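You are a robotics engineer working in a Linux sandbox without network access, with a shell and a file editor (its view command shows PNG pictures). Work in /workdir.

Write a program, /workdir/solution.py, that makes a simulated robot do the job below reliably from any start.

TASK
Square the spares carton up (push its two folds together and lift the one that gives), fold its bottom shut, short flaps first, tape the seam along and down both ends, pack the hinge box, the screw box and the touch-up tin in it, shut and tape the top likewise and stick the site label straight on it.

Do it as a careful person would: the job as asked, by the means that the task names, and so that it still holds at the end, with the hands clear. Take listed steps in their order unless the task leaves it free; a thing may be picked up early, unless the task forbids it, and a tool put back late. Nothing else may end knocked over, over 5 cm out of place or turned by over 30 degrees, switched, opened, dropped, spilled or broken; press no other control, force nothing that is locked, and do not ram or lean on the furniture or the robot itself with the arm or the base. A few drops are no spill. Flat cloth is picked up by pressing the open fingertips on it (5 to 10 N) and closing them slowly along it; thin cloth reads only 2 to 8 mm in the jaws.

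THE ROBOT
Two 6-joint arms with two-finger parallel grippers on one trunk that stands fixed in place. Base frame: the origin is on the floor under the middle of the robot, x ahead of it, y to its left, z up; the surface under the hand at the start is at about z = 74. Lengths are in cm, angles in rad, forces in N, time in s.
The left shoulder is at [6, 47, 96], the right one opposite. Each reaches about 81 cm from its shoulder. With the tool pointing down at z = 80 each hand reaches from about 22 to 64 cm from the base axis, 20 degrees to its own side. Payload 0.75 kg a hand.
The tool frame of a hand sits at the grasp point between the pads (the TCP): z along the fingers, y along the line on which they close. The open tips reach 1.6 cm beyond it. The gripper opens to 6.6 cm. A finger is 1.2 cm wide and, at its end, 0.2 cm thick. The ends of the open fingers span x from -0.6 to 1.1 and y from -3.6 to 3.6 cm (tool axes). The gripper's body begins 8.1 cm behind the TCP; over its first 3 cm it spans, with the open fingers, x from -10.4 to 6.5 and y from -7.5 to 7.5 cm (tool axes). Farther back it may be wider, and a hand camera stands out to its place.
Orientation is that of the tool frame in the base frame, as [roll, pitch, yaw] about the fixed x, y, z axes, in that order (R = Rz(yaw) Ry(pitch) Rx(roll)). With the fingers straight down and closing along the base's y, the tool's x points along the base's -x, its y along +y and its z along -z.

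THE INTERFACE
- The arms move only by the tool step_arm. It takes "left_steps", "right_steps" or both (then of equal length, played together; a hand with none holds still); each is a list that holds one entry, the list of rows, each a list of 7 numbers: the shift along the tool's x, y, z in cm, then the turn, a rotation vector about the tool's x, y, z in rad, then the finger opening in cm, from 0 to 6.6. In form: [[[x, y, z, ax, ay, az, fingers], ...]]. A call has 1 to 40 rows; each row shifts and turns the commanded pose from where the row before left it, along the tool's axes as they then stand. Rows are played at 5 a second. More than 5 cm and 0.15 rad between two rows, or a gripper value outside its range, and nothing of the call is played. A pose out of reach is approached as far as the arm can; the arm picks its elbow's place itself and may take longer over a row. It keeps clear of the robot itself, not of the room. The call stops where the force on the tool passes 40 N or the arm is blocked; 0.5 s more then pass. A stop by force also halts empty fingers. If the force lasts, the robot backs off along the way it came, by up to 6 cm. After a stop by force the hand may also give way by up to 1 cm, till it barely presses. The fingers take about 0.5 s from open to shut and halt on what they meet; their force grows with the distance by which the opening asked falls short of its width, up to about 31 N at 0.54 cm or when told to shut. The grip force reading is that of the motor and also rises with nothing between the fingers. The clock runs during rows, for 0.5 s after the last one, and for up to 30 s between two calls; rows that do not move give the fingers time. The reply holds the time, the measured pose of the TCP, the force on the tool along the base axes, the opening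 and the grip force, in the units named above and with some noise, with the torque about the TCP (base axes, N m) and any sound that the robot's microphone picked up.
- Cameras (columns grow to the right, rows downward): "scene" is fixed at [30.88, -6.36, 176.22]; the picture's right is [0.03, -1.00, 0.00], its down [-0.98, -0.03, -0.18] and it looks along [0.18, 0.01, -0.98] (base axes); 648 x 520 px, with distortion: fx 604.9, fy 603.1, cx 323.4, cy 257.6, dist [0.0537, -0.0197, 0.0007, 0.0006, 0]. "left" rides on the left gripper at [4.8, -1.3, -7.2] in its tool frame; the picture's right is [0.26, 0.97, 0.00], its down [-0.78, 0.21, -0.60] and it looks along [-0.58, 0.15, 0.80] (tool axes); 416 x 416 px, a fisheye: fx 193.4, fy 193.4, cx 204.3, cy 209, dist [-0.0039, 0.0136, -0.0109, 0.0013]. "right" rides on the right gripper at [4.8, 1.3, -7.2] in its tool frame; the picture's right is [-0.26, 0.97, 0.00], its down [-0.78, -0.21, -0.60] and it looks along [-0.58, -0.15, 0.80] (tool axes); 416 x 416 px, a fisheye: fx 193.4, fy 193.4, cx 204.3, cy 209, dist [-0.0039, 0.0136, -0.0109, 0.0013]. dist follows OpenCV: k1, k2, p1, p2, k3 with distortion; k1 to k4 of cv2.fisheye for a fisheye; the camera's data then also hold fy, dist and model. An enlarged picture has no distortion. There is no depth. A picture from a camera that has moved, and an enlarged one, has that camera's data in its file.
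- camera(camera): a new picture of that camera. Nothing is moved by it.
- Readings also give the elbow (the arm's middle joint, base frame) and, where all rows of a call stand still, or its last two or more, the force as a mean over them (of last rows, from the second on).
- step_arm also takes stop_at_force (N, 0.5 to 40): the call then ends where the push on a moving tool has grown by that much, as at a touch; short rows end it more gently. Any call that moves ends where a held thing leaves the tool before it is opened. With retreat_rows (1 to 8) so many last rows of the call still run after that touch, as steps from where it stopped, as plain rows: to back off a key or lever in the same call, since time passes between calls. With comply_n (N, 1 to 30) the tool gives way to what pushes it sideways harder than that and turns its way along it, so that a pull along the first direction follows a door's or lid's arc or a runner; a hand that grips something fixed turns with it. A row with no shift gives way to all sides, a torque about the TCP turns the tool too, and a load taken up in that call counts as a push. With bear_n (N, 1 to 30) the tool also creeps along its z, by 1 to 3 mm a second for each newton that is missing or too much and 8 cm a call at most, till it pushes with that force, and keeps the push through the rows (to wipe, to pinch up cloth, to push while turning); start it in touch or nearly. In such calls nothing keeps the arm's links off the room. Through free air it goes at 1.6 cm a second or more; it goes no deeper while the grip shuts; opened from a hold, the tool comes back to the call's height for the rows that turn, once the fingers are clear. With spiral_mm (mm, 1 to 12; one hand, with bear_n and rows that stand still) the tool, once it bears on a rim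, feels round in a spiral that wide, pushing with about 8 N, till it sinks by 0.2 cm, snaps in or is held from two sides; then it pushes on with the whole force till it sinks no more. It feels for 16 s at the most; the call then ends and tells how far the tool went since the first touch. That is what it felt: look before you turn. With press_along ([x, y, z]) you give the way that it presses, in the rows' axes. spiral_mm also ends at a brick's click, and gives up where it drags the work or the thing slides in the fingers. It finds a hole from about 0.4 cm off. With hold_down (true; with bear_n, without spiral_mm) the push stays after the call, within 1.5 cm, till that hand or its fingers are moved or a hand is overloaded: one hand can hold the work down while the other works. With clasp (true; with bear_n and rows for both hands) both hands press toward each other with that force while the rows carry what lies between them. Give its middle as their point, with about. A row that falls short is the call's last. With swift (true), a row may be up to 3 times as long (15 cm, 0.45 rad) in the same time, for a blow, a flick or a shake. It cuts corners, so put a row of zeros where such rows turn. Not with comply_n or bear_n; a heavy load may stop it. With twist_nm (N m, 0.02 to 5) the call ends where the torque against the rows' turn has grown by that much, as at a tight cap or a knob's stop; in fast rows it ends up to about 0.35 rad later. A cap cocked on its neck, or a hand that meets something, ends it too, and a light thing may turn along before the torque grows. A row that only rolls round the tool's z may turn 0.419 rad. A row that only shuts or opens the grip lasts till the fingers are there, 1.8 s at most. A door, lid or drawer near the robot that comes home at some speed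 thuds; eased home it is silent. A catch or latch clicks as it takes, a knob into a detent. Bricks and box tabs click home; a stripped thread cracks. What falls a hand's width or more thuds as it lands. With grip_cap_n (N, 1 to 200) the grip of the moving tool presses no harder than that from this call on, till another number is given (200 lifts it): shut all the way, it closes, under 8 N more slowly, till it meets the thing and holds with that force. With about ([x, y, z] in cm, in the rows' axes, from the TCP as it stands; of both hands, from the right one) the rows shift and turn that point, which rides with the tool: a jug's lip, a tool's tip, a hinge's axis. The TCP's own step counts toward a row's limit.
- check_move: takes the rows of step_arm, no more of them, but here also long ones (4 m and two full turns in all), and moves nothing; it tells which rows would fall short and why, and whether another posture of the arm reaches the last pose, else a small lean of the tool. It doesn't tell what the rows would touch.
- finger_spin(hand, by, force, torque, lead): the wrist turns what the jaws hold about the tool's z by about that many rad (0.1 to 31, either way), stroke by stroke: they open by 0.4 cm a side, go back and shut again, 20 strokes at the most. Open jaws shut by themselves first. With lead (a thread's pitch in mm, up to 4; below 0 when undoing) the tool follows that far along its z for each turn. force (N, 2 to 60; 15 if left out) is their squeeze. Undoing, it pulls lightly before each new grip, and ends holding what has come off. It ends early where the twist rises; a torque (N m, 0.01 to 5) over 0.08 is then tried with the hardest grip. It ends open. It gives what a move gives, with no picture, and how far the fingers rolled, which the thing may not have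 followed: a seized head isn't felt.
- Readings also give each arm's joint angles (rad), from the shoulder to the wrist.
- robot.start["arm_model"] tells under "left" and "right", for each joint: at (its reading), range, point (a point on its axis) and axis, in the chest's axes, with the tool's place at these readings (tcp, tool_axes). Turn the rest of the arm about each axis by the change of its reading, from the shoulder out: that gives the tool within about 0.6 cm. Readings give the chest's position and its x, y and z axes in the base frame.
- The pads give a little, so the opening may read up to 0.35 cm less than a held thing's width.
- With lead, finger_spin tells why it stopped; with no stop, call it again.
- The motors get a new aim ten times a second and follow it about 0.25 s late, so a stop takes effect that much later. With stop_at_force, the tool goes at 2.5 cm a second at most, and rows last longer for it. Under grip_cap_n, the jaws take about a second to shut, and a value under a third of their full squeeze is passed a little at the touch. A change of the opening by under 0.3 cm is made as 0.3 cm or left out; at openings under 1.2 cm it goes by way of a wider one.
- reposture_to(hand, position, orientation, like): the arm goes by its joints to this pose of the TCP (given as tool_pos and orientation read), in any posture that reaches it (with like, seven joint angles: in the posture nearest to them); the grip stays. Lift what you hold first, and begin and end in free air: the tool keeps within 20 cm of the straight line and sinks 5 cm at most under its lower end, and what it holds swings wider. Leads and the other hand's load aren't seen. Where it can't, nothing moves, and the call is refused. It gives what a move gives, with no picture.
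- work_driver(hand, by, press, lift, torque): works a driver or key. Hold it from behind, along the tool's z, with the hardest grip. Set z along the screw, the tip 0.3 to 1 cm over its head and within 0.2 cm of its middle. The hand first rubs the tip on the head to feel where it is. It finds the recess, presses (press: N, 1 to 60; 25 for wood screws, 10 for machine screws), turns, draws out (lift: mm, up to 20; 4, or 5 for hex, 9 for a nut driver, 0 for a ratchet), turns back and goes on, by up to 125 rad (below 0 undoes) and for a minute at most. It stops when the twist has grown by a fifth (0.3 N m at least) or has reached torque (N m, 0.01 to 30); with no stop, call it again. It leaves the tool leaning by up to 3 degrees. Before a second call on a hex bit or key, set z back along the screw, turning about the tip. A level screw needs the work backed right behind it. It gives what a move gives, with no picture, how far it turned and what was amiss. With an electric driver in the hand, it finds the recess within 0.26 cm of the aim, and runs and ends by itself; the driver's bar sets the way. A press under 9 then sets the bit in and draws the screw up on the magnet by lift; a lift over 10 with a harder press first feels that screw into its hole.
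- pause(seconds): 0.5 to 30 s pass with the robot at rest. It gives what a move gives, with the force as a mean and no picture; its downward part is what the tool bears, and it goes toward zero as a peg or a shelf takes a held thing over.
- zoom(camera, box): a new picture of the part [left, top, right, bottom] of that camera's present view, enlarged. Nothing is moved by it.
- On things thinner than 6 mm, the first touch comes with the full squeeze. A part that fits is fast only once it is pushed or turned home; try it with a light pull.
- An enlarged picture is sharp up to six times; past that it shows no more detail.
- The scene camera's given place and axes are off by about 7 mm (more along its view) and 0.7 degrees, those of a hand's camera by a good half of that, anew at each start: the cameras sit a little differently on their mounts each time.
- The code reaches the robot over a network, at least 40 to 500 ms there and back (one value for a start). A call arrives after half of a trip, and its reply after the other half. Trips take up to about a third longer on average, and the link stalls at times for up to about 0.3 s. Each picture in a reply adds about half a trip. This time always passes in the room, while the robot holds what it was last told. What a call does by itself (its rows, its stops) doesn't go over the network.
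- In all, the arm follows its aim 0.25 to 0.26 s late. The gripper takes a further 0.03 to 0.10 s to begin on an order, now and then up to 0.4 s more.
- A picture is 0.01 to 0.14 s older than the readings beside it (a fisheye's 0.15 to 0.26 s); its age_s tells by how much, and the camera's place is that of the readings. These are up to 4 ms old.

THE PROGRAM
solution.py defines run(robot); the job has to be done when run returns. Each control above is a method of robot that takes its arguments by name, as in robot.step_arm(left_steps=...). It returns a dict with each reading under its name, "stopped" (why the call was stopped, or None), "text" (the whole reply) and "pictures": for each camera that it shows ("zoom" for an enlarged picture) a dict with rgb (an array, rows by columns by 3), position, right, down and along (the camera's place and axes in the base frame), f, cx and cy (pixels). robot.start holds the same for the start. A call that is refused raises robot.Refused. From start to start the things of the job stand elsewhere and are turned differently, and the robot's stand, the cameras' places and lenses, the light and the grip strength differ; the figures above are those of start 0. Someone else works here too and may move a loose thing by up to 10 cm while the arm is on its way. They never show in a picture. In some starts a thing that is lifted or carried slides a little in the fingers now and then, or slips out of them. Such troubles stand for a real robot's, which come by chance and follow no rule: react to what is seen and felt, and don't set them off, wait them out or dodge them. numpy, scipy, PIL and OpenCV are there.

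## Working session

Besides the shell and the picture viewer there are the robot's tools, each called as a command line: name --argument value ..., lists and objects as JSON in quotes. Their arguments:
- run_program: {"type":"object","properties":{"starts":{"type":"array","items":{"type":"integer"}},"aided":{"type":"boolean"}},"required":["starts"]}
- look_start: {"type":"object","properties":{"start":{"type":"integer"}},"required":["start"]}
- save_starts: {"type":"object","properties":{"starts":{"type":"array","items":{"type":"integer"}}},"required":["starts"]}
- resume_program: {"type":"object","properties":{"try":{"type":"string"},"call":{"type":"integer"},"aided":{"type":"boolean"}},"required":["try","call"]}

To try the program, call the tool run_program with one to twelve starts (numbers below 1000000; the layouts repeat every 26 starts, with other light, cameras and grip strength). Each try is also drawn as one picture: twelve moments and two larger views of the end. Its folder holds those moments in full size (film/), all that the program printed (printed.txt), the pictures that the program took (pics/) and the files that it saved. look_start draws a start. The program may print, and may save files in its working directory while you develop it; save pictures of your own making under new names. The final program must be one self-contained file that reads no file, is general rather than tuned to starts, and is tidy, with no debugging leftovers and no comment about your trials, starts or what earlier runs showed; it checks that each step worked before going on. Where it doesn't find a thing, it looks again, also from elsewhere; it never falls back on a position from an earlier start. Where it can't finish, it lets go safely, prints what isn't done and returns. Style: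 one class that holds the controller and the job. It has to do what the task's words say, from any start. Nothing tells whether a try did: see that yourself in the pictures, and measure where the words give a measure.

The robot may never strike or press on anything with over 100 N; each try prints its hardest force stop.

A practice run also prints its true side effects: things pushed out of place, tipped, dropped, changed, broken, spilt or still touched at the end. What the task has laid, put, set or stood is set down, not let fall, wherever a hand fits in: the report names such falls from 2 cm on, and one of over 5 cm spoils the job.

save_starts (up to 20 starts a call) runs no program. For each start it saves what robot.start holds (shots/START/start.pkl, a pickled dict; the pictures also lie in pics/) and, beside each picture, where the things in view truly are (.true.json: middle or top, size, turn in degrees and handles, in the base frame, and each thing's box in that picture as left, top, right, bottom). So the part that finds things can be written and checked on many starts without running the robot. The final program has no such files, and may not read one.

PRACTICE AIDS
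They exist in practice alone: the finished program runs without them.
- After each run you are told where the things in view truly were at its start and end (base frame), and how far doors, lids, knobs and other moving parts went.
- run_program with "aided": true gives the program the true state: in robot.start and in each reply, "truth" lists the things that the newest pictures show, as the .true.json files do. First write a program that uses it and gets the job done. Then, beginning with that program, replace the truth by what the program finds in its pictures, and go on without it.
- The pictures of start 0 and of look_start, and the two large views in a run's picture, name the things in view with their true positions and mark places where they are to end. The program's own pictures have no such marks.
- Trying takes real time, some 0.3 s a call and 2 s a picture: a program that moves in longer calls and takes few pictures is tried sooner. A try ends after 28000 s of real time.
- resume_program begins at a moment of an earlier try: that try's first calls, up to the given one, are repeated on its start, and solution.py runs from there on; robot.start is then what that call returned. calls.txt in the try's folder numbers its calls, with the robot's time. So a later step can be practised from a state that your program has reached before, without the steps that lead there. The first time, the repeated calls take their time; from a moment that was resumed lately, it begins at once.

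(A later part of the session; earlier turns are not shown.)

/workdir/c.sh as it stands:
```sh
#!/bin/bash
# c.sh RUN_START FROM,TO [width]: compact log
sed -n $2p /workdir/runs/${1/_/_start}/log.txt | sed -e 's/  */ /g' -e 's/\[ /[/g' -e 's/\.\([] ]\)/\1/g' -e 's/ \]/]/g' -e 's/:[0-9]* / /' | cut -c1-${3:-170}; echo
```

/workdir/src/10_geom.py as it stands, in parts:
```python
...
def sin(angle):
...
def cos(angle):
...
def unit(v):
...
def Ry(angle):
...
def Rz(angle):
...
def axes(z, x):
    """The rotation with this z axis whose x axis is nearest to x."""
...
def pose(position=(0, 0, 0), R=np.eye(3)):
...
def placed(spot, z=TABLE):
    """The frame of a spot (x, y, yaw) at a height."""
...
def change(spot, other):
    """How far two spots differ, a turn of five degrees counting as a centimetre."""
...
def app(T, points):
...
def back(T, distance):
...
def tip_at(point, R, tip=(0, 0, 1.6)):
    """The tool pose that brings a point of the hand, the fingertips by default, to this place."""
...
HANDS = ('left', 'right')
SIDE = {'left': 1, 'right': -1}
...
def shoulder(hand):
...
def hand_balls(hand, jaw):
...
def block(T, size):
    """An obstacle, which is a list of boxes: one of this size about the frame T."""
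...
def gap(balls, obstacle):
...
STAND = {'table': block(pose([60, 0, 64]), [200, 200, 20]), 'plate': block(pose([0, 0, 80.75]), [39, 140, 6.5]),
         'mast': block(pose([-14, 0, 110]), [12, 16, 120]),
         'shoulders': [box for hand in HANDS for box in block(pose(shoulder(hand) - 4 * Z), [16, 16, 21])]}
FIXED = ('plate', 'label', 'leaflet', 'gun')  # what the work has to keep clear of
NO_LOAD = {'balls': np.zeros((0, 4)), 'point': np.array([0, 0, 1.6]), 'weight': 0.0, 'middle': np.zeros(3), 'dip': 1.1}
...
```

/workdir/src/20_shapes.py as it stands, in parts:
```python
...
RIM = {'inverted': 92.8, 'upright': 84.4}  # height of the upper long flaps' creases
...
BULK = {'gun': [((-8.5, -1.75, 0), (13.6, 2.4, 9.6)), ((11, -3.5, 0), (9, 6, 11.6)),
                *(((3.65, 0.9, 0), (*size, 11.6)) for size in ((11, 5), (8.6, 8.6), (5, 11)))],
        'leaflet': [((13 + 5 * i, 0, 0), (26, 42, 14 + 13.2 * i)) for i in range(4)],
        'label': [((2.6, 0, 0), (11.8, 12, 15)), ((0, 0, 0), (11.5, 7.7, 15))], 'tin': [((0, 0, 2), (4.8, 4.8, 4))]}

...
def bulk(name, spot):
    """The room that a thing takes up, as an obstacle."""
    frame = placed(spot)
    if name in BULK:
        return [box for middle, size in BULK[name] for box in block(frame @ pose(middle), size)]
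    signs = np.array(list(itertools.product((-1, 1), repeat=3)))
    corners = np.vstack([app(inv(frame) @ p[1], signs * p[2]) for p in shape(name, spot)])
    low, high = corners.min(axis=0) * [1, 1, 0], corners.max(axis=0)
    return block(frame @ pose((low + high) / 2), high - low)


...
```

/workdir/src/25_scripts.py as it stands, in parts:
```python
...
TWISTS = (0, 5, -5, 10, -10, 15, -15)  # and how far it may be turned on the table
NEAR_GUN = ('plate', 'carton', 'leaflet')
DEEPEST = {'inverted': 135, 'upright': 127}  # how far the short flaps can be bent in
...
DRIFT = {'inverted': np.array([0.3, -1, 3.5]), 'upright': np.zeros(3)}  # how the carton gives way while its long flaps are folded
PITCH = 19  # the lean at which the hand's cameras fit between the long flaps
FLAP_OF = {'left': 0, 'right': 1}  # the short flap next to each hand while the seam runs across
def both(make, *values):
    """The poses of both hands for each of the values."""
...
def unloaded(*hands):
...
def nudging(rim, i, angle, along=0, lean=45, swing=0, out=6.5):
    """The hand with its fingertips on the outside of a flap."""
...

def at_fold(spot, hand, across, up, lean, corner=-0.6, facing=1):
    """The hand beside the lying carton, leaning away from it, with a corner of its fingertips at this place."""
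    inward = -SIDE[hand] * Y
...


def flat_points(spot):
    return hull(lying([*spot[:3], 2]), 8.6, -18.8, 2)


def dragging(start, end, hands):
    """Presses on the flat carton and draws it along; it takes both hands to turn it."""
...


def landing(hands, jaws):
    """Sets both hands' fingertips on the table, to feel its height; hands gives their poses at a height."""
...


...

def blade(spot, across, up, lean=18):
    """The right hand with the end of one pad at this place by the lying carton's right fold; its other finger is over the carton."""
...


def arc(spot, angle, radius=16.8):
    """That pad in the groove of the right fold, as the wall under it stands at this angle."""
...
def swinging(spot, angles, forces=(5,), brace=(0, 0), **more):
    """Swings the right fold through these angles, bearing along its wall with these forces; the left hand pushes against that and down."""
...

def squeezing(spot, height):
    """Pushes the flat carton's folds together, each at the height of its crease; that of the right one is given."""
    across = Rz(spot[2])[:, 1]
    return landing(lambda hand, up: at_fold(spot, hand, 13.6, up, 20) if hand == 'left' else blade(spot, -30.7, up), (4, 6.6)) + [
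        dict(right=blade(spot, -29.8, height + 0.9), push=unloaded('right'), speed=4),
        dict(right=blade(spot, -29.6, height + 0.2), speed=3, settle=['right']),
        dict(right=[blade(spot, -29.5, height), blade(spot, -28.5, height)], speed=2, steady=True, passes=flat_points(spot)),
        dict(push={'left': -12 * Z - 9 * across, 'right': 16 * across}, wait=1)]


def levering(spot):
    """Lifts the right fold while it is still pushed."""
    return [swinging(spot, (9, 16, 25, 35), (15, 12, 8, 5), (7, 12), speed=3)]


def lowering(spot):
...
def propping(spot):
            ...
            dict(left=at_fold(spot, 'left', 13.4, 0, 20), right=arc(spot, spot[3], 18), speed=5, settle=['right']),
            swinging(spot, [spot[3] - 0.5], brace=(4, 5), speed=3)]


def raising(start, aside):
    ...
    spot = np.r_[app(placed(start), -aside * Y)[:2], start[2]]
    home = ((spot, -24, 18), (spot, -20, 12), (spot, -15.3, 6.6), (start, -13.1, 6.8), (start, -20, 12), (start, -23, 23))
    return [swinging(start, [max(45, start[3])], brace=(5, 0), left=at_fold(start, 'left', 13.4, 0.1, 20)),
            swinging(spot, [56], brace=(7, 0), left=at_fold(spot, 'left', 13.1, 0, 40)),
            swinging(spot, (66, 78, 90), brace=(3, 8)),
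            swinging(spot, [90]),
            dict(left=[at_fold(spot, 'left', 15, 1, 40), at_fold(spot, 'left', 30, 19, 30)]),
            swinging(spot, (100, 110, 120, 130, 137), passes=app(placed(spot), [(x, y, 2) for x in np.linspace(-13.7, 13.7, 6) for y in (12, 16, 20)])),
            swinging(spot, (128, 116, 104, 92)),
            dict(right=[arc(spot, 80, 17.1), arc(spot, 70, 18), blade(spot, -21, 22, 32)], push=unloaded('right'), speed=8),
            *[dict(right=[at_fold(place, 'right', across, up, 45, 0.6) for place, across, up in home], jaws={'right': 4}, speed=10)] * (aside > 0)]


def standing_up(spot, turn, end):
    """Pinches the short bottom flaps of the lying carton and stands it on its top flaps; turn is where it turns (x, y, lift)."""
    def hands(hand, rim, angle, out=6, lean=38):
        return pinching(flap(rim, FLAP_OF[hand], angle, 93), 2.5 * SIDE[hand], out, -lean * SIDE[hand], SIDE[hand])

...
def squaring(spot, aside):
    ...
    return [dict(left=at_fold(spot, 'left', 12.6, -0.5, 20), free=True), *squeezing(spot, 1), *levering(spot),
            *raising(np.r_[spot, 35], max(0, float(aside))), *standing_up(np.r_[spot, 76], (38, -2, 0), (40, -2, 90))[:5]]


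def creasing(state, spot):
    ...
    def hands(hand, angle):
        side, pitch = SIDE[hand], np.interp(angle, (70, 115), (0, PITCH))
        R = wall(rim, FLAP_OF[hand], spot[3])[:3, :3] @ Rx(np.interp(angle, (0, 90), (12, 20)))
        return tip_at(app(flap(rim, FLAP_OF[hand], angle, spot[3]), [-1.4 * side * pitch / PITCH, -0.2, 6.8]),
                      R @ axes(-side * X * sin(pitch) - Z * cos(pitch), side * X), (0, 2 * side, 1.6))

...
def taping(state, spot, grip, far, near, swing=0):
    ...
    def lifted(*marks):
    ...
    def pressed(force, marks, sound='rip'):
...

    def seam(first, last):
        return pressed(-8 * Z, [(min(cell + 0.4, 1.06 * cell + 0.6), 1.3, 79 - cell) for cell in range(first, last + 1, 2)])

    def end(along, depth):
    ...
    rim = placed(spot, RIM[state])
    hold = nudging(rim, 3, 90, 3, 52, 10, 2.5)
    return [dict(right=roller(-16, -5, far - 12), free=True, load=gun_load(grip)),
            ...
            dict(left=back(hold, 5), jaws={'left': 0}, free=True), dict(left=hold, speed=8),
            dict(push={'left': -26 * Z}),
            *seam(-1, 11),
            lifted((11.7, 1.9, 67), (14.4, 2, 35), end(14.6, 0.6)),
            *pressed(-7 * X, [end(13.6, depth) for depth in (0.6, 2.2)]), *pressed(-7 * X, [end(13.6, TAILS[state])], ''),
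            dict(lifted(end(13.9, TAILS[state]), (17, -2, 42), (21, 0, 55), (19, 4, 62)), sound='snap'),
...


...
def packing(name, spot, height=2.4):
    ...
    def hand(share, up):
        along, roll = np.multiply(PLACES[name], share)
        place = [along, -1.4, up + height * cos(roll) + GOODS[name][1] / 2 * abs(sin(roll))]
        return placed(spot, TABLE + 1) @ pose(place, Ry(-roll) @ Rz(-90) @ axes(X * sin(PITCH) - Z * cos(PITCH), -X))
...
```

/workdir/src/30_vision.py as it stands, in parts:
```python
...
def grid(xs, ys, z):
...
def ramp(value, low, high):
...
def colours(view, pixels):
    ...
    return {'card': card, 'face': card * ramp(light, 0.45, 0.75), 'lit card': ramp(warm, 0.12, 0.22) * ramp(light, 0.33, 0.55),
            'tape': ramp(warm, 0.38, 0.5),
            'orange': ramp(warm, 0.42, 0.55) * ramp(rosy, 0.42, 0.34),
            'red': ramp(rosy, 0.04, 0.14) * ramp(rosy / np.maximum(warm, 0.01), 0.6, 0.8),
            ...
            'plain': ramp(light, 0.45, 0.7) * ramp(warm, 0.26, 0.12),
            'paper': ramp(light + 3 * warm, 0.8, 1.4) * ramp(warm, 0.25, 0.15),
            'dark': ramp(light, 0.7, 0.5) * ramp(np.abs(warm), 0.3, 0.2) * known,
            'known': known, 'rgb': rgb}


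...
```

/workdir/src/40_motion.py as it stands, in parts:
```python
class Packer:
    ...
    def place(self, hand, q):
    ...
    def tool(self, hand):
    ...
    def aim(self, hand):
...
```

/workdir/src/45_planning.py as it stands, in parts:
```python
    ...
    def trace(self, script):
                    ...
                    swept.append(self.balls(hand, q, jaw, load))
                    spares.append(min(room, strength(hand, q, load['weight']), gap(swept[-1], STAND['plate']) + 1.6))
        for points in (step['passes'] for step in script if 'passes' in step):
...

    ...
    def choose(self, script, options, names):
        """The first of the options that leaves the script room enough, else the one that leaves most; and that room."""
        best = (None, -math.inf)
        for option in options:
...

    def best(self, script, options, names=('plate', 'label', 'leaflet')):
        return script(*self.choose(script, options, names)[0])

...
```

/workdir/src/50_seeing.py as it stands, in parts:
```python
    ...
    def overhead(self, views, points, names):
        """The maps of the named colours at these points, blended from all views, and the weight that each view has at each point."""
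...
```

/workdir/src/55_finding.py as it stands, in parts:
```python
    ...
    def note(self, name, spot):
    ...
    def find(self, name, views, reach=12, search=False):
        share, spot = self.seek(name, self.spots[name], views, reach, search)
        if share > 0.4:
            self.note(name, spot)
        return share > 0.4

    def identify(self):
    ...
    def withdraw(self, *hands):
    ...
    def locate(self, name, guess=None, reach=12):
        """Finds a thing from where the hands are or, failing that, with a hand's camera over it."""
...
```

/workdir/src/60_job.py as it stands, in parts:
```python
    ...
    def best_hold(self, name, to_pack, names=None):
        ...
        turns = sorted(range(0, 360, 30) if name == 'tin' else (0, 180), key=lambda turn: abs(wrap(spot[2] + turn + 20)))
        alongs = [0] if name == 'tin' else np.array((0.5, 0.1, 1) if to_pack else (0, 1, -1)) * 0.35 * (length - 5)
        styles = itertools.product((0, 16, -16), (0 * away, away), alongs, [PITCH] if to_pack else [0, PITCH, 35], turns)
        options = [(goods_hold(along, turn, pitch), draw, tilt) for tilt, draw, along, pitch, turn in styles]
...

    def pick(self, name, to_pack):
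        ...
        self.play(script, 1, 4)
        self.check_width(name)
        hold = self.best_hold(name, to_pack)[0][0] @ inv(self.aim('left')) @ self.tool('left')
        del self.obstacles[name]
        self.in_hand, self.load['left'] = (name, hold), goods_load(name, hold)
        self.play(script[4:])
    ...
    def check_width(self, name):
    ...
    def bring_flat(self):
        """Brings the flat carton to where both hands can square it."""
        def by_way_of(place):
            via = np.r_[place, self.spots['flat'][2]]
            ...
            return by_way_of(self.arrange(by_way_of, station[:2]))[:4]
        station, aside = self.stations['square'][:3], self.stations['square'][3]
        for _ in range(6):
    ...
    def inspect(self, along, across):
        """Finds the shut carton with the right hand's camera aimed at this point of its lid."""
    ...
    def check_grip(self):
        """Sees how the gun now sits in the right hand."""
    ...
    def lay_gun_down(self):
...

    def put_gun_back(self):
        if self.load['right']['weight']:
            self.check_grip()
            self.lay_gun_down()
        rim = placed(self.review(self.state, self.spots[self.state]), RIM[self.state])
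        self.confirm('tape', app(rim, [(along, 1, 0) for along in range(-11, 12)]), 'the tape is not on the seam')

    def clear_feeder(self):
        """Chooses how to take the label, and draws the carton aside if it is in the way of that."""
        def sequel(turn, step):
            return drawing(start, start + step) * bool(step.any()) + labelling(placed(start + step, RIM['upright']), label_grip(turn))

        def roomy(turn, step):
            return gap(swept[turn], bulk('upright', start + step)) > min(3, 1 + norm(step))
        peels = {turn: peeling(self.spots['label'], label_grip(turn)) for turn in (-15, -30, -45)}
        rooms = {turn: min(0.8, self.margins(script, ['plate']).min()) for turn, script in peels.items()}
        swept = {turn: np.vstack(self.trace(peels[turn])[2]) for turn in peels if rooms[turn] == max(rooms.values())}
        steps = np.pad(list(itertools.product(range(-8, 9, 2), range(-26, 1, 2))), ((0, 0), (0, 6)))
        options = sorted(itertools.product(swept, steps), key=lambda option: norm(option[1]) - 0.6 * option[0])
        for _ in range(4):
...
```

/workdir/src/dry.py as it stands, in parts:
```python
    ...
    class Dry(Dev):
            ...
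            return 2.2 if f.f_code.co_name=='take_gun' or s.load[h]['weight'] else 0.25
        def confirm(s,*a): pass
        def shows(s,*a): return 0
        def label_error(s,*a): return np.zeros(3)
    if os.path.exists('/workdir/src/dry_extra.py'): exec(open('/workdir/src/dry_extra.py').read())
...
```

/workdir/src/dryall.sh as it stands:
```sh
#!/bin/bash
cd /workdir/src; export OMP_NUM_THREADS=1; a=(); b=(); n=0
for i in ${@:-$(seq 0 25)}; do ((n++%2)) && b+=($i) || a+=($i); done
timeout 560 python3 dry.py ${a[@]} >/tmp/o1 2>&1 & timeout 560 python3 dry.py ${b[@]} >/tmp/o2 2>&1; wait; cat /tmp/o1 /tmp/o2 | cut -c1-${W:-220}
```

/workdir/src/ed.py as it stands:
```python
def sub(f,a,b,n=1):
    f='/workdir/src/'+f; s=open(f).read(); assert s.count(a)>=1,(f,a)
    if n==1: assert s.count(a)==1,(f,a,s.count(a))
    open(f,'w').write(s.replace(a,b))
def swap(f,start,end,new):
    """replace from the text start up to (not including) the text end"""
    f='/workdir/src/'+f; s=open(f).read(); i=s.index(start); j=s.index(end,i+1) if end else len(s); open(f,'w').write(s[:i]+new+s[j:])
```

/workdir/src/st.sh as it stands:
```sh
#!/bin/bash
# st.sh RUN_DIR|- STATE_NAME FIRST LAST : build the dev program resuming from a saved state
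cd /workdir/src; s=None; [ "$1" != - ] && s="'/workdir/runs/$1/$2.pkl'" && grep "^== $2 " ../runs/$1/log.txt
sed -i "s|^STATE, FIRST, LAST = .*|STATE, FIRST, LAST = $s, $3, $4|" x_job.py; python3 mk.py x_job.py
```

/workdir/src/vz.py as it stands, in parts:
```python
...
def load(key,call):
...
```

```bash
cd /workdir && ./c.sh 097_52 222,242 170; python3 tp.py 097_38,097_52,097_73,097_57,097_68,097_71,097_89 | cut -c1-230
```

```text
[248] fold_longs R p[32.6 -25.8 101.6] e[0.3 -0.4 0] F[5 1 0] w0.0
[249] fold_longs L p[31.4 -5.7 95] e[-0 -0.2 0.2] F[-1 5 5] w0.25
[250] fold_longs L p[32.3 -3.8 97.7] e[0 -0 0.1] F[1 -8 1] w0.25
[251] fold_longs L p[32.5 -3.7 97.8] e[0.2 0.1 0.1] F[0 -7 -2] w3.04
[252] fold_longs L p[26.7 -2.5 99.6] e[-0.1 0 0] F[-0 -7 -2] w3.04
 find inverted share [0.83] [38.4 -12.4 150.4 87.6 84.1 82.5 -0.9 31] true [38 -12.7 150 87.8 82.1 88.5 -0.9 32]
[256] fold_longs L p[43.2 -2.7 99.9] e[0.3 0 -0] F[-7 6 -0] w0.0
[257] fold_longs R p[32.5 -24.4 92.4] e[-0.1 0.3 0.1] F[1 -0 1] w0.0
[258] fold_longs L p[40.5 -9.5 95.6] e[1.1 0.4 1] F[2 -1 7] w0.0 R p[34.2 -22.2 92.3] e[0.1 -0.1 -0] F[-4 -3 -0] w0.0
[259] fold_longs L p[39 -10 94.5] e[-0.4 -0.1 -0.1] F[-0 1 27] w0.0
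[260] fold_longs R p[34.3 -22 99.8] e[-0 -0.2 -0.3] F[-4 -4 -0] w0.0
 NOTE 261 stopped in row 15 (right hand) the force on the tool passed its limit at 40 N (the readings are from after the stop); the commanded pose is now the measured one
[261] fold_longs L p[39.1 -9.4 93.6] e[0 0 0] F[-3 3 2] w0.0 R p[38.1 -15.8 96.5] e[0 0 0] F[-2 -1 5] w0.06
TROUBLE a move ended early stopped in row 15 (right hand): the force on the tool passed its limit at 40 N (the readings are from after the stop); the commanded pose is no
 T bbf=90 fbf=52 lbf=90 rbf=90 ftf=-4 ltf=-0 rtf=1 bw=91 lw=89 rw=89 | inside [41.2, -10.2, 91.9] y-32.0 tNone | spares [36.6, -17.6, 87.6] y-32.0 t91
[263] let_go L p[39.1 -9.4 93.6] e[0 -0.1 0] F[2 -2 4] w0.0 R p[38.2 -15.7 96.6] e[0.1 0 0.1] F[-2 -2 9] w0.03
[264] let_go L p[38.9 -9.6 93.6] e[-0.2 -0.2 0.1] F[-0 1 3] w2.88 R p[38.4 -15.9 96.6] e[0.3 -0.1 0.1] F[0 -2 5] w3.01
[265] let_go L p[39 -7.2 99.2] e[-0 0.1 0.4] F[6 -8 0] w3.01
[266] let_go L p[30.9 42.4 110.7] e[-0.4 0.2 -0.1] F[4 -1 3] w3.01
[267] let_go R p[36.9 -17.7 101.2] e[-0 -0 -0.4] F[0 -0 -3] w3.01
[268] let_go R p[31.2 -42 111.3] e[0.1 0.2 -0] F[1 1 -4] w3.01

097_38 line 315 call 351  [ 0.03 0. -1.39] swing 4.7: | -13.7,-0,-4.5* | -13.6,0,-2.4* | -13.6,-0,-0.9* | -11.1,0,2.1 | -11.2,-0,1.2* | -9.4,0.3,1.2* | -7.3,0.2,1.2* | -5.4,0.3,1.2* | -3.4,0.3,1.2* | -1.1,0.4,1 c-0.5,0.2,1 c-0.4,0
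097_52 line 274 call 301  [ 0.33 0. -1.46] swing 5.1: | -13.6,-0.1,-4.6* | -13.5,0.1,-2.5* | -13.5,0,-0.8* | -11,-0.1,2.1 | -11.2,0.1,1.2* | -9.3,0.2,1.1* | -7.2,0.2,1.1* | -5.1,0.2,1.1* | -3.1,0.3,1.1* | -0.9,0.3,1.1* | 0.9,0.4,1
097_52 line 356 call 365  [ 0.22 0. -0.67] swing 0.4: | -13.4,-0.3,-4.3* | -13.2,-0.2,-2.1* | -13.2,-0.1,-0.5* | -11.3,-0,2.5 | -11.5,0.1,1* | -9.3,0.2,1* | -7.4,0.3,1* | -5.1,0.3,1* | -3.1,0.3,1* | -1.1,0.3,1* | 0.7,0.4,1* | 2.8,
097_73 line 228 call 249  [ 0.32 0. -0.13] swing -0.0: | -13.7,-0.1,-4.7* | -13.5,-0.1,-2.4w23* | -13.4,-0.1,-0.6w23* | -11.5,-0,2.2 | -11.7,-0.1,1.3* | -9.9,0.1,1.3 c-9.6,0.2,1.2*** | -7.8,0.1,1.2* | -5.7,0.2,1.2* | -3.7,0.1,1.2*
097_73 line 495 call 498  [0.15 0. 0.16] swing 0.2: | -13.6,-0.2,-3.8* | -13.2,-0.1,-2.1w25* | -13.1,-0.1,-0.4w25* | -11.2,-0.1,2.2 | -11.5,-0.3,1.4 c-11,-0.1,1.4* | -9.6,0.1,1.4* | -7.6,-0,1.4* | -5.4,-0,1.4* | -3.5,-0.1,1.4* | -
097_73 line 587 call 568  [ 0.09 0. -0.07] swing 0.4: | -13.4,-0.1,-3.8* | -13,-0.2,-1.9w23* | -13,-0.1,-0.3w23* | -11.2,-0.3,2.3 | -11.4,-0.3,1.4* | -9.6,-0,1.4* | -7.3,-0.1,1.4* | -5.2,-0,1.4* | -3.3,-0.1,1.4* | -1.4,-0.1,1.4* |
097_57 line 218 call 236  [ 0.31 0. -0.06] swing 1.3: | -13.6,0.1,-4.8* | -13.4,0.2,-2.6* | -13.5,0.1,-0.9* | -11.2,0.2,1.9 | -11.3,0.2,1.2* | -9.7,0.6,1.2* | -7.6,0.4,1.2* | -5.5,0.6,1.2* | -3.3,0.6,1.2* | -1.3,0.5,1.2* | 0.6,0.4
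097_57 line 509 call 504  [ 0.22 0. -0.51] swing 1.5: | -13.3,-0.3,-3.7* | -13.1,-0,-2.3* | -13,-0,-0.8w24* | -11.3,0,2.1 | -11.4,-0.1,1.4* | -10,0.2,1.4* | -7.9,0.2,1.4* | -5.9,0.2,1.4* | -3.7,0.3,1.4* | -1.7,0.3,1.4* | 0.3,0.2,1
097_68 line 224 call 242  [-0.04 0. -1.48] swing 4.8: | -13.7,-0.1,-4.5* | -13.6,0.1,-2.5* | -13.5,0,-0.8* | -11,0.1,2.1 | -11.2,0.1,1.3* | -9.5,0.4,1.3* | -7.4,0.3,1.2* | -5.3,0.4,1.2* | -3.2,0.4,1.2* | -1.3,0.4,1.2* | 0.7,0.4,1.
097_71 line 278 call 302  [-0.07 0. -1.91] swing 6.6: | -13.2,-0,-4.6w24* | -12.8,-0.1,-2.2w32* | -12.5,0.2,-0.5w35 c-12.6,0.4,-0.2w35 c-12.5,0.3,0.1w38* | -11.1,1,2.2 | -11.4,0.7,1.7* | -9.8,0.9,1.7 c-9.4,1,1.7*** | -7.6,0.9,1.6*
097_89 line 267 call 313  [ 0.14 0. -0.88] swing 2.6: | -13.6,0,-4.6* | -13.5,0.1,-2.7* | -13.5,0.2,-1* | -11.3,0.2,1.8 | -11.5,-0.1,1.7* | -10.1,0.2,1.7 c-9.8,0.2,1.6** | -8,0.3,1.6* | -5.8,0.3,1.6* | -3.7,0.3,1.6* | -1.8,0.3,1.6
```

```bash
cd /workdir/src && cp -r /workdir/src /workdir/src_097 && cat > /tmp/e1.py <<'EOF'
from ed import *
# A: tape check
sub('30_vision.py',"""            'tape': ramp(warm, 0.38, 0.5),\n""","")
sub('30_vision.py',"""'known': known, 'rgb': rgb}""","""'known': known, 'rgb': rgb, 'rosy': rosy}""")
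sub('30_vision.py',"""'paper': ramp(light + 3 * warm, 0.8, 1.4) * ramp(warm, 0.25, 0.15),""","""'paper': 0.5 + np.clip(light + 3 * warm - 1, -0.5, 0.5) * ramp(warm, 0.22, 0.14) * ramp(light, 0.35, 0.5),""")
swap('60_job.py','    def put_gun_back(self):','    def clear_feeder','''    def put_gun_back(self):
        if self.load['right']['weight']:
            self.check_grip()
            self.lay_gun_down()
        self.withdraw()
        if not (self.taped(self.locate(self.state)) or self.taped(self.inspect(0, 0))):
            raise RuntimeError('the tape is not on the seam')

    def taped(self, spot):
        """Whether one of the latest views shows a browner band along the seam of the carton at this spot."""
        points = app(placed(spot, RIM[self.state]), grid(np.arange(-11, 12), (-1.2, 1.2, -5, 5), 0))
        for view in self.latest:
            maps, weights = self.overhead([view], points, ['rosy'])
            contrast = (maps['rosy'] @ (0.5, 0.5, -0.5, -0.5))[weights[0].min(axis=1) > 1]
            if len(contrast) > 7 and np.median(contrast) > 0.022:
                return True
        return False

''')
# F: survey threshold
sub('55_finding.py','''        if share > 0.4:
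            self.note(name, spot)
        return share > 0.4
''','''        found = share > (0.4 if self.errors['scene'].any() else 0.2)
        if found:
            self.note(name, spot)
        return found
''')
# leaflet bulk
sub('20_shapes.py',"""        'leaflet': [((13 + 5 * i, 0, 0), (26, 42, 14 + 13.2 * i)) for i in range(4)],\n""","""        'leaflet': [((13, 0, -9.5), (34, 42, 20))],\n""")
sub('20_shapes.py',"""        return [box for middle, size in BULK[name] for box in block(frame @ pose(middle), size)]""",
"""        lean = pose(R=Ry(-60 * (name == 'leaflet')))
        return [box for middle, size in BULK[name] for box in block(frame @ lean @ pose(middle), size)]""")
# plate
sub('45_planning.py',"gap(swept[-1], STAND['plate']) + 1.6))","gap(swept[-1][:HAND_BALLS], STAND['plate']) + 0.9))")
sub('10_geom.py',"FIXED = (","HAND_BALLS = len(hand_balls('left', 0))\nFIXED = (")
# choose
swap('45_planning.py','        best = (None, -math.inf)','    def best(','''        best = (math.inf,)
        for option in options:
            margins = self.margins(script(*option), names)
            if margins.min() > 0.8:
                return option, margins.min()
            best = min(best, ((np.maximum(0, 1.5 - margins) ** 6).sum(), option, margins.min()), key=lambda entry: entry[0])
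        return best[1:]

''')
# B: dragging
swap('25_scripts.py','def dragging(','def landing(','''def dragging(start, end, places, lean=15):
    """Presses on these places of the flat carton and draws it along; it takes both hands to turn it. Leaning, the left one reaches farther."""
    def point(hand, spot):
        return app(placed(spot), places[hand])

    def pressing(hand, spot, up=0):
        away, angle = unit((point(hand, spot) - shoulder(hand)) * [1, 1, 0]), lean if hand == 'left' else 10
        return tip_at(point(hand, spot) + up * Z, axes(away * sin(angle) - Z * cos(angle), -away), (0.6, 0, 1.6))
    way = np.linspace(start, end, 4)
    pull = {hand: 3 * np.tanh((point(hand, end) - point(hand, start)) / 6) for hand in places}
    return [*({hand: pressing(hand, start, 5), 'jaws': {hand: 0}, 'free': True} for hand in places),
            dict({hand: [pressing(hand, start)] * 2 for hand in places}, push=dict.fromkeys(places, [0 * Z, -12 * Z]), speed=6),
            dict({hand: [pressing(hand, spot) for spot in way[1:]] for hand in places}, push={hand: pull[hand] - 12 * Z for hand in places}, speed=6,
                 passes=np.vstack([flat_points(spot) for spot in way[1:]]), rests=np.array([point(hand, spot) - 4 * X for hand in places for spot in way])),
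            dict({hand: [pressing(hand, end, up) for up in (0, 5)] for hand in places}, push=unloaded(*places))]


''')
swap('25_scripts.py','def landing(','def blade(','')
swap('25_scripts.py','def squeezing(','def levering(','''def squeezing(spot, height):
    """Feels for the table and pushes the flat carton's folds together, each at the height of its crease; that of the right one is given."""
    def hands(hand, up):
        return at_fold(spot, hand, 13.6, up, 20) if hand == 'left' else blade(spot, -30.7, up)
    across = Rz(spot[2])[:, 1]
    return [dict(left=hands('left', 6), jaws={'left': 4}, free=True), dict(right=hands('right', 6), jaws={'right': 6.6}, free=True),
            dict(both(hands, 1), speed=8, settle=HANDS),
            dict(both(hands, 0), push=dict.fromkeys(HANDS, -12 * Z), speed=3, wait=1, feel=HANDS),
            dict(right=blade(spot, -29.8, height + 0.9), push=unloaded('right'), speed=4),
            dict(right=blade(spot, -29.6, height + 0.2), speed=3, settle=['right']),
            dict(right=[blade(spot, -29.5, height), blade(spot, -28.5, height)], speed=2, steady=True, passes=flat_points(spot)),
            dict(push={'left': -12 * Z - 9 * across, 'right': 16 * across}, wait=1)]


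''')
swap('25_scripts.py','def at_fold(','def flat_points(','''def at_fold(spot, hand, across, up, lean, corner=-0.6):
    """The hand beside the lying carton, leaning away from it, with a corner of its fingertips at this place."""
    inward = -SIDE[hand] * Y
    return placed(spot) @ tip_at([-1.5, across, up], axes(inward * sin(lean) - Z * cos(lean), inward), (corner, 0, 1.6))


''')
sub('25_scripts.py',"NEAR_GUN =","DRAGS = [({'left': (left, 9.5, 0.9), 'right': (right, -17, 1.3)}, lean) for lean in (15, 28, 40) for right in (-2, 8) for left in (-11, -6, 0)]\nNEAR_GUN =")
swap('60_job.py','        def by_way_of(place):',"        station, aside = self.stations['square']",'''        def direct(spot):
            return self.best(functools.partial(dragging, spot, station), DRAGS, FIXED)

        def by_way_of(step):
            via = self.spots['flat'] + step
            return dragging(self.spots['flat'], via, {'right': (0, -9, 1.3)}) + direct(via)

        def script():
            spot, steps = self.spots['flat'], direct(self.spots['flat'])
            if self.margins(steps, ('label', 'gun')).min() > -1.5 or change(spot, station) < 4:
                return steps
            return self.best(by_way_of, [(6 * Rz(heading)[0],) for heading in range(0, 360, 45)], FIXED)[:4]
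''')
# C: raising with the left hand on top
swap('25_scripts.py','    home = ((spot, -24, 18)',"            dict(right=[arc(spot, 80, 17.1)",'''    home = ((spot, -24, 18), (spot, -20, 12), (spot, -15.3, 6.6), (start, -13.1, 6.8), (start, -20, 12), (start, -23, 23))

    def on_top(angle, up=0):
        return placed(spot) @ tip_at([-1.5, 7 - 17 * cos(angle), 0.4 + 17 * sin(angle) + up], axes(-Y * sin(22) - Z * cos(22), Y), (0.6, 0, 1.6))

    def beyond(*angles, **more):
        return swinging(spot, angles, brace=(0, 7), left=[on_top(angle) for angle in angles], **more)
    return [swinging(start, [max(45, start[3])], brace=(5, 0), left=at_fold(start, 'left', 13.4, 0.1, 20)),
            swinging(spot, [56], brace=(7, 0), left=at_fold(spot, 'left', 13.1, 0, 40)),
            swinging(spot, (66, 78, 90), brace=(3, 8)),
            swinging(spot, [90]),
            dict(left=[at_fold(spot, 'left', 15, 1, 40), at_fold(spot, 'left', 19, 20, 30), on_top(90, 3), on_top(90)], speed=12),
            beyond(90, 100, 110, 120, 128, 135, passes=app(placed(spot), [(x, y, 2) for x in np.linspace(-13.7, 13.7, 6) for y in (12, 16, 20)])),
            beyond(126, 115, 104, 92),
            swinging(spot, [92] * 3, left=[on_top(92, up) for up in (0, 3, 7)]),
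''')
sub('25_scripts.py',"axes(-Y * sin(22) - Z * cos(22), Y), (0.6, 0, 1.6))","XXX")
sub('25_scripts.py',"placed(spot) @ tip_at([-1.5, 7 - 17 * cos(angle), 0.4 + 17 * sin(angle) + up], XXX","at_fold(spot, 'left', 7 - 17 * cos(angle), 0.4 + 17 * sin(angle) + up, 22)")
sub('25_scripts.py',"swinging(spot, [spot[3] - 0.5], brace=(4, 5), speed=3)]","swinging(spot, [spot[3] - 1.5], (9,), (6, 8), speed=3)]")
# D: tape
sub('25_scripts.py',"min(cell + 0.4, 1.06 * cell + 0.6)","min(cell + 0.8, 1.15 * cell + 1.6, 11.4)")
sub('25_scripts.py',"nudging(rim, 3, 90, 3, 52, 10, 2.5)","nudging(rim, 3, 90, 3, 43, 10, 2.5)")
sub('25_scripts.py',"""            dict(push={'left': -26 * Z}),
            *seam(-1, 11),
            lifted((11.7, 1.9, 67), (14.4, 2, 35), end(14.6, 0.6)),
            *pressed(-7 * X, [end(13.6, depth) for depth in (0.6, 2.2)]),""","""            dict(push={'left': -19 * Z}),
            *seam(-1, 11),
            dict(lifted((11.7, 1.9, 67), (14.4, 2, 35), end(14.6, 1.1)), push={'right': 0 * Z, 'left': -24 * Z}),
            *pressed(-7 * X, [end(13.6, depth) for depth in (1.1, 2.7)]),""")
# E: packing
sub('25_scripts.py',"PITCH = 19  # the lean at which the hand's cameras fit between the long flaps","PITCH = 26  # the lean at which the hand's cameras fit between the long flaps")
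sub('25_scripts.py',"np.interp(angle, (70, 115), (0, PITCH))","np.interp(angle, (70, 115), (0, 19))")
sub('25_scripts.py',"[-1.4 * side * pitch / PITCH,","[-0.074 * side * pitch,")
sub('25_scripts.py',"place = [along, -1.4, up +","place = [along, np.interp(up, (2, 6, 12, 20), (-2.2, -2.5, -2.7, -1.6)), up +")
sub('60_job.py',"(0.5, 0.1, 1) if to_pack","(0.7, 0.4, 1) if to_pack")
sub('60_job.py',"[PITCH] if to_pack else [0, PITCH, 35]","[PITCH] if to_pack else [0, 19, 35]")
sub('60_job.py',"""            self.check_width(name)
        except RuntimeError:""","""            self.check_width(name)
            if (self.tool('left') - self.aim('left'))[2, 3] > 1.3:
                raise RuntimeError(f'the {name} did not come down to its place')
        except RuntimeError:""")
EOF
PYTHONPATH=. python3 /tmp/e1.py && ./st.sh - - 0 99 && ./dryall.sh
```

```text
0 12 s cpu 7 
    TROUBLE operands could not be broadcast together with shapes (142,) (130,)  [('plan', 1696), ('arrange', 1312), ('inner', 696), ('least_squares', 1019), ('trf', 120), ('trf_no_bounds', 551), ('jac', 741), ('_update_j
    FAILED plan
2 374 s cpu 14 
    TROUBLE 'mount' [('put_gun_back', 1985), ('taped', 1992), ('overhead', 1417), ('eye', 1410)] 
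    FAILED put_gun_back
4 387 s cpu 14 
    TROUBLE 'mount' [('put_gun_back', 1985), ('taped', 1992), ('overhead', 1417), ('eye', 1410)] 
    FAILED put_gun_back
6 386 s cpu 16 
    tight transform:1851 c5label=-0.5 
    TROUBLE 'mount' [('put_gun_back', 1985), ('taped', 1992), ('overhead', 1417), ('eye', 1410)] 
    FAILED put_gun_back
8 354 s cpu 16 
    tight lever:1818 r3gun#9=-0.1 
    tight transform:1851 c5label=-0.5 
    TROUBLE 'mount' [('put_gun_back', 1985), ('taped', 1992), ('overhead', 1417), ('eye', 1410)] 
    FAILED put_gun_back
10 365 s cpu 17 
    tight bring_flat:1805 c3label=-0.3 
    tight lever:1818 c6label=-0.3 
    tight transform:1851 c5label=-2.0 
    TROUBLE 'mount' [('put_gun_back', 1985), ('taped', 1992), ('overhead', 1417), ('eye', 1410)] 
    FAILED put_gun_back
12 258 s cpu 11 
    TROUBLE the goods are still in the way [('make_room', 1721)] 
    FAILED repeatedly
14 374 s cpu 17 
    tight bring_flat:1805 c3label=-0.1 
    tight lever:1818 c6label=-0.1 
    tight transform:1851 c5label=-2.1 
    TROUBLE 'mount' [('put_gun_back', 1985), ('taped', 1992), ('overhead', 1417), ('eye', 1410)] 
    FAILED put_gun_back
16 373 s cpu 16 
    tight transform:1851 c5label=-3.0 
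    TROUBLE 'mount' [('put_gun_back', 1985), ('taped', 1992), ('overhead', 1417), ('eye', 1410)] 
    FAILED put_gun_back
18 379 s cpu 11 
    TROUBLE 'mount' [('put_gun_back', 1985), ('taped', 1992), ('overhead', 1417), ('eye', 1410)] 
    FAILED put_gun_back
20 383 s cpu 11 
    TROUBLE 'mount' [('put_gun_back', 1985), ('taped', 1992), ('overhead', 1417), ('eye', 1410)] 
    FAILED put_gun_back
22 373 s cpu 12 
    TROUBLE 'mount' [('put_gun_back', 1985), ('taped', 1992), ('overhead', 1417), ('eye', 1410)] 
    FAILED put_gun_back
24 331 s cpu 14 
    TROUBLE 'mount' [('put_gun_back', 1985), ('taped', 1992), ('overhead', 1417), ('eye', 1410)] 
    FAILED put_gun_back
1 355 s cpu 12 
    TROUBLE 'mount' [('put_gun_back', 1985), ('taped', 1992), ('overhead', 1417), ('eye', 1410)] 
    FAILED put_gun_back
3 353 s cpu 11 
    TROUBLE 'mount' [('put_gun_back', 1985), ('taped', 1992), ('overhead', 1417), ('eye', 1410)] 
    FAILED put_gun_back
5 12 s cpu 8 
    TROUBLE operands could not be broadcast together with shapes (142,) (130,)  [('plan', 1696), ('arrange', 1312), ('inner', 696), ('least_squares', 1019), ('trf', 120), ('trf_no_bounds', 551), ('jac', 741), ('_update_j
    FAILED plan
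7 379 s cpu 16 
    tight transform:1851 c5label=-1.8 
    TROUBLE 'mount' [('put_gun_back', 1985), ('taped', 1992), ('overhead', 1417), ('eye', 1410)] 
    FAILED put_gun_back
9 356 s cpu 13 
    TROUBLE 'mount' [('put_gun_back', 1985), ('taped', 1992), ('overhead', 1417), ('eye', 1410)] 
    FAILED put_gun_back
11 371 s cpu 12 
    tight bring_flat:1805 c3label=0.0 
    TROUBLE 'mount' [('put_gun_back', 1985), ('taped', 1992), ('overhead', 1417), ('eye', 1410)] 
    FAILED put_gun_back
13 345 s cpu 15 
    TROUBLE 'mount' [('put_gun_back', 1985), ('taped', 1992), ('overhead', 1417), ('eye', 1410)] 
    FAILED put_gun_back
15 394 s cpu 13 
    TROUBLE 'mount' [('put_gun_back', 1985), ('taped', 1992), ('overhead', 1417), ('eye', 1410)] 
    FAILED put_gun_back
17 368 s cpu 14 
    tight transform:1851 c5label=-1.2 
    TROUBLE 'mount' [('put_gun_back', 1985), ('taped', 1992), ('overhead', 1417), ('eye', 1410)] 
    FAILED put_gun_back
19 388 s cpu 30 
    tight lever:1818 c6label=-3.3 
    tight transform:1851 c5label=-1.9 
    tight stand_up:1875 c5plate=-1.2 c5label=-1.2 
    TROUBLE 'mount' [('put_gun_back', 1985), ('taped', 1992), ('overhead', 1417), ('eye', 1410)] 
    FAILED put_gun_back
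21 366 s cpu 20 
    tight bring_flat:1805 c3label=-1.0 
    tight lever:1818 c6label=-1.0 
    tight transform:1851 c5label=-2.6 
    TROUBLE 'mount' [('put_gun_back', 1985), ('taped', 1992), ('overhead', 1417), ('eye', 1410)] 
    FAILED put_gun_back
23 268 s cpu 17 
    TROUBLE the goods are still in the way [('make_room', 1721)] 
    FAILED repeatedly
25 397 s cpu 16 
    tight transform:1851 c5label=-0.4 
    TROUBLE 'mount' [('put_gun_back', 1985), ('taped', 1992), ('overhead', 1417), ('eye', 1410)] 
    FAILED put_gun_back
```

```bash
cd /workdir/src && cat > /tmp/e2.py <<'EOF'
from ed import *
sub('25_scripts.py',"max(0, float(aside))","max(0.01, float(aside))")
sub('25_scripts.py',"for y in (12, 16, 20)","for y in (12, 16, 19.3)")
sub('dry.py',"        def confirm(s,*a): pass\n","        def confirm(s,*a): pass\n        def taped(s,*a): return True\n")
EOF
PYTHONPATH=. python3 /tmp/e2.py && ./st.sh - - 0 99; for i in 12 23; do grep -h "find\|put:" /tmp/dry/$i/log.txt | grep find | cut -c1-80 | head -14; grep -m1 "square" /tmp/dry/$i/log.txt; done; python3 - <<'EOF'
import pickle,numpy as np
np.set_printoptions(precision=1,suppress=True)
L=pickle.load(open('/workdir/layouts.pkl','rb'))
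for i in (12,23): print(L[i])
EOF
```

```text
(35.7, np.float64(40.0)) {('shut', 'inverted'): array([ 42.68,  -8.11, 141.66]), ('shut', 'upright'): array([ 44.07,  -9.83, 143.89]), 'square': array([43.17, 15.01, -1.09, 23.95]), ('crease', 'inverted'): array([39., -2., 90., 38., -2.,  1.]), 'flip': array([ 41.97, -10.  , 175.78]), ('crease', 'upright'): array([39.87, -1.82, 89.89])}
(25.7, np.float64(29.25)) {('shut', 'inverted'): array([ 42.5 ,  -9.16, 142.64]), ('shut', 'upright'): array([ 43.67, -11.11, 144.84]), 'square': array([42.73, -4.42,  1.52, -0.15]), ('crease', 'inverted'): array([38.91, -2.99, 93.89, 29.64, -1.26,  1.  ]), 'flip': array([ 36.99, -10.59, 172.06]), ('crease', 'upright'): array([37.88, -1.54, 91.25])}
({'flat': array([ 54.9, -19.5,  -1. ]), 'hinge box': array([ 45.2,   0.5, -90. ]), 'screw box': array([47.3, 12. ,  8. ]), 'tin': array([ 57.3,  18.2, -37. ]), 'label': array([ 63.1,   5.3, -21. ]), 'gun': array([ 62.4, -59.9,   3. ]), 'leaflet': array([ 83.2, -22.8, -10. ])}, (np.float64(36.5), np.float64(40.0)))
({'hinge box': array([42.7,  7.1, 93. ]), 'screw box': array([35.7, -7.7, 25. ]), 'tin': array([32.4,  5.1, 14. ]), 'label': array([55.9,  1.4, -5. ]), 'flat': array([ 52.2, -27.4, -36. ]), 'gun': array([ 54.6, -69.4,   9. ]), 'leaflet': array([ 75.6, -25.5,  -4. ])}, (np.float64(26.75), np.float64(29.25)))
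```

```bash
cd /workdir/src && cat > /tmp/e3.py <<'EOF'
from ed import *
sub('25_scripts.py',"def flat_points(spot):",'''def leaning(hand, point, lean, facing=-1):
    """The hand with its fingertips on a point, leaning towards its shoulder."""
    away = unit((point - shoulder(hand)) * [1, 1, 0])
    return tip_at(point, axes(away * sin(lean) - Z * cos(lean), facing * away), (-0.6 * facing, 0, 1.6))


def flat_points(spot):''')
swap('25_scripts.py',"        away, angle = unit((point(hand, spot)","    way = np.linspace(start, end, 4)","        return leaning(hand, point(hand, spot) + up * Z, lean if hand == 'left' else 10)\n")
sub('25_scripts.py',"at_fold(spot, 'left', 7 - 17 * cos(angle), 0.4 + 17 * sin(angle) + up, 22)","leaning('left', app(placed(spot), [-2, 9.5 - 17 * cos(angle), 0.4 + 17 * sin(angle) + up]), 40, 1)")
sub('25_scripts.py',"at_fold(spot, 'left', 19, 20, 30), on_top(90, 3)","at_fold(spot, 'left', 19, 20, 40), on_top(90, 2.5)")
sub('25_scripts.py',"swinging(spot, [92] * 3, left=[on_top(92, up) for up in (0, 3, 7)]),","swinging(spot, [92] * 2, left=[back(on_top(92), away) for away in (0, 6)]),")
EOF
PYTHONPATH=. python3 /tmp/e3.py && ./st.sh - - 0 99;  ./dryall.sh
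```

```text
0 144 s cpu 11 
    tight lever:1823 r2gun#9=-0.9 r3gun#9=-1.6 r5gun#9=-0.5 r6gun#9=-0.6 
    tight transform:1856 l4j6=-2.2 l5j6=-2.2 l6j6=-2.2 l7j6=-2.2 
    TROUBLE the work is out of reach [('square_up', 1850), ('transform', 1856)] 
    FAILED repeatedly
2 147 s cpu 13 
    tight transform:1856 l4j6=-2.2 l5j6=-2.2 l5sing=0.5 l6j6=-2.2 l7j6=-2.2 
    TROUBLE the work is out of reach [('square_up', 1850), ('transform', 1856)] 
    FAILED repeatedly
4 136 s cpu 10 
    tight lever:1823 r2gun#9=-0.3 r3gun#9=-0.7 r5gun#9=-0.1 r6gun#9=-0.1 
    tight transform:1856 l4j6=-2.2 l5j6=-2.2 l6j6=-2.2 l7j6=-2.2 
    TROUBLE the work is out of reach [('square_up', 1850), ('transform', 1856)] 
    FAILED repeatedly
6 164 s cpu 11 
    tight transform:1856 l4j6=-2.2 l5j6=-2.2 l6j6=-2.2 l7j6=-2.2 
    TROUBLE the work is out of reach [('square_up', 1850), ('transform', 1856)] 
    FAILED repeatedly
8 112 s cpu 12 
    tight lever:1823 c6leaflet=-0.4 
    tight transform:1856 l4j6=-2.2 l5j6=-2.2 l6j6=-2.2 l7j6=-2.2 
    TROUBLE the work is out of reach [('square_up', 1850), ('transform', 1856)] 
    FAILED repeatedly
10 109 s cpu 12 
    tight lever:1823 r2gun#9=-1.2 r3gun#9=-2.2 r4gun#9=-0.1 r5gun#9=-0.6 r6gun#9=-0.6 
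    tight transform:1856 l4j6=-2.2 l5j6=-2.2 l6j6=-2.2 l7j6=-2.2 
    TROUBLE the work is out of reach [('square_up', 1850), ('transform', 1856)] 
    FAILED repeatedly
12 148 s cpu 12 
    tight transform:1856 l4j6=-2.2 l5j6=-2.2 l6j6=-2.2 l7j6=-2.2 
    TROUBLE the work is out of reach [('square_up', 1850), ('transform', 1856)] 
    FAILED repeatedly
14 132 s cpu 13 
    tight transform:1856 l4j6=-2.2 l5j6=-2.2 l6j6=-2.2 l7j6=-2.2 
    TROUBLE the work is out of reach [('square_up', 1850), ('transform', 1856)] 
    FAILED repeatedly
16 150 s cpu 13 
    tight transform:1856 l4j6=-2.2 l5j6=-2.2 l6j6=-2.2 l7j6=-2.2 
    TROUBLE the work is out of reach [('square_up', 1850), ('transform', 1856)] 
    FAILED repeatedly
18 151 s cpu 11 
    tight transform:1856 l4j6=-2.2 l5j6=-2.2 l6j6=-2.2 l7j6=-2.2 
    TROUBLE the work is out of reach [('square_up', 1850), ('transform', 1856)] 
    FAILED repeatedly
20 132 s cpu 11 
    tight transform:1856 l4j6=-2.2 l5j6=-2.2 l6j6=-2.2 l7j6=-2.2 
    TROUBLE the work is out of reach [('square_up', 1850), ('transform', 1856)] 
    FAILED repeatedly
22 138 s cpu 11 
    tight lever:1823 r2gun#9=-1.2 r3gun#9=-2.1 r4gun#9=-0.3 r5gun#9=-1.0 r6gun#9=-1.1 
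    tight transform:1856 l4j6=-2.2 l5j6=-2.2 l5sing=0.2 l6j6=-2.2 l6sing=0.6 l7j6=-2.2 
    TROUBLE the work is out of reach [('square_up', 1850), ('transform', 1856)] 
    FAILED repeatedly
24 110 s cpu 10 
    tight transform:1856 l4j6=-2.2 l5j6=-2.2 l5sing=0.5 l6j6=-2.2 l7j6=-2.2 
    TROUBLE the work is out of reach [('square_up', 1850), ('transform', 1856)] 
    FAILED repeatedly
1 116 s cpu 12 
    tight lever:1823 r2gun#9=-0.6 r3gun#9=-1.1 
    tight transform:1856 l4j6=-2.2 l5j6=-2.2 l5sing=0.5 l6j6=-2.2 l7j6=-2.2 
    TROUBLE the work is out of reach [('square_up', 1850), ('transform', 1856)] 
    FAILED repeatedly
3 111 s cpu 11 
    tight transform:1856 l4j6=-2.2 l5j6=-2.2 l6j6=-2.2 l7j6=-2.2 
    TROUBLE the work is out of reach [('square_up', 1850), ('transform', 1856)] 
    FAILED repeatedly
5 168 s cpu 15 
    tight transform:1856 l4j6=-2.2 l5j6=-2.2 l6j6=-2.2 l7j6=-2.2 
    TROUBLE the work is out of reach [('square_up', 1850), ('transform', 1856)] 
    FAILED repeatedly
7 64 s cpu 11 
    tight lever:1823 l2j2=0.3 l3j2=-0.2 l3label#15=-0.8 r2gun#9=-0.1 r3gun#9=-0.6 
    TROUBLE the work is out of reach [('square_up', 1844), ('lever', 1823), ('approach', 1611)] 
    FAILED repeatedly
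9 105 s cpu 11 
    tight lever:1823 l3label#15=-0.8 
    tight transform:1856 l0label#15=-0.7 l4j6=-2.2 l5j6=-2.2 l6j6=-2.2 l7j6=-2.2 
    TROUBLE the work is out of reach [('square_up', 1850), ('transform', 1856)] 
    FAILED repeatedly
11 141 s cpu 11 
    tight transform:1856 l4j6=-2.2 l5j6=-2.2 l6j6=-2.2 l7j6=-2.2 
    TROUBLE the work is out of reach [('square_up', 1850), ('transform', 1856)] 
    FAILED repeatedly
13 109 s cpu 11 
    tight lever:1823 c6gun=-0.3 
    tight transform:1856 l4j6=-2.2 l5j6=-2.2 l6j6=-2.2 l7j6=-2.2 
    TROUBLE the work is out of reach [('square_up', 1850), ('transform', 1856)] 
    FAILED repeatedly
15 150 s cpu 13 
    tight lever:1823 r2gun#8=-2.1 r3gun#9=-2.2 r4gun#8=-1.3 r5gun#8=-1.1 r6gun#9=-1.2 
    tight lever:1826 r0gun#8=-0.2 
    tight transform:1856 l4j6=-2.2 l5j6=-2.2 l6j6=-2.2 l7j6=-2.2 
    TROUBLE the work is out of reach [('square_up', 1850), ('transform', 1856)] 
    FAILED repeatedly
17 122 s cpu 12 
    tight transform:1856 l4j6=-2.2 l5j6=-2.2 l6j6=-2.2 l7j6=-2.2 
    TROUBLE the work is out of reach [('square_up', 1850), ('transform', 1856)] 
    FAILED repeatedly
19 167 s cpu 18 
    tight lever:1823 r2gun#9=-0.6 r3gun#9=-1.2 r5gun#9=-0.1 r6gun#9=-0.1 
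    tight transform:1856 l4j6=-2.2 l5j6=-2.2 l6j6=-2.2 l7j6=-2.2 
    TROUBLE the work is out of reach [('square_up', 1850), ('transform', 1856)] 
    FAILED repeatedly
21 125 s cpu 12 
    tight lever:1823 r2gun#9=-0.2 r3gun#9=-0.6 
    tight transform:1856 l4j6=-2.2 l5j6=-2.2 l6j6=-2.2 l7j6=-2.2 
    TROUBLE the work is out of reach [('square_up', 1850), ('transform', 1856)] 
    FAILED repeatedly
23 158 s cpu 15 
    tight transform:1856 l4j6=-2.2 l5j6=-2.2 l6j6=-2.2 l7j6=-2.2 
    TROUBLE the work is out of reach [('square_up', 1850), ('transform', 1856)] 
    FAILED repeatedly
25 163 s cpu 10 
    tight transform:1856 l4j6=-2.2 l5j6=-2.2 l6j6=-2.2 l7j6=-2.2 
    TROUBLE the work is out of reach [('square_up', 1850), ('transform', 1856)] 
    FAILED repeatedly
```

```bash
cd /workdir/src && cat > /tmp/e4.py <<'EOF'
from ed import *
sub('25_scripts.py',"def leaning(hand, point, lean, facing=-1):","def leaning(hand, point, lean):")
sub('25_scripts.py',"facing * away), (-0.6 * facing, 0, 1.6))","-away), (0.6, 0, 1.6))")
sub('25_scripts.py',"+ up]), 40, 1)","+ up]), 40)")
sub('25_scripts.py',"at_fold(spot, 'left', 19, 20, 40), on_top(90, 2.5), on_top(90)], speed=12),","at_fold(spot, 'left', 24, 20, 40)]),\n            dict(left=on_top(90, 2.5), free=True), dict(left=on_top(90), speed=8),")
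EOF
PYTHONPATH=. python3 /tmp/e4.py && ./st.sh - - 0 99;  ./dryall.sh | tr -d '\n' | sed -e 's/  */ /g' -e 's/\([0-9]* [0-9]* s cpu\)/\n\1/g' -e 's/tight //g' -e 's/:[0-9]* / /g' | cut -c1-330
```

```text
0 863 s cpu 
162 837 s cpu 
194 847 s cpu 
156 853 s cpu 
168 101 s cpu 13 lever c6leaflet=-0.4 stand_up r4j4=0.4 TROUBLE the work is out of reach [('stand_up', 1881), ('approach', 1612)] FAILED repeatedly
10 818 s cpu 
1712 843 s cpu 
1914 849 s cpu 
1816 868 s cpu 
1818 831 s cpu 
1620 842 s cpu 
1822 835 s cpu 
1624 817 s cpu 
191 819 s cpu 
163 818 s cpu 
155 861 s cpu 
237 844 s cpu 
179 821 s cpu 
1711 874 s cpu 19 tape r26plate#24=-0.
513 826 s cpu 
1915 863 s cpu 
1817 820 s cpu 
1519 883 s cpu 26 lever l2label#9=-0.3 l3label#9=-0.3 r2gun#9=-0.3 r3gun#9=-0.7 transform l0label#9=-0.
121 847 s cpu 
2123 863 s cpu 26 transform c7label=-0.
225 856 s cpu 15
```

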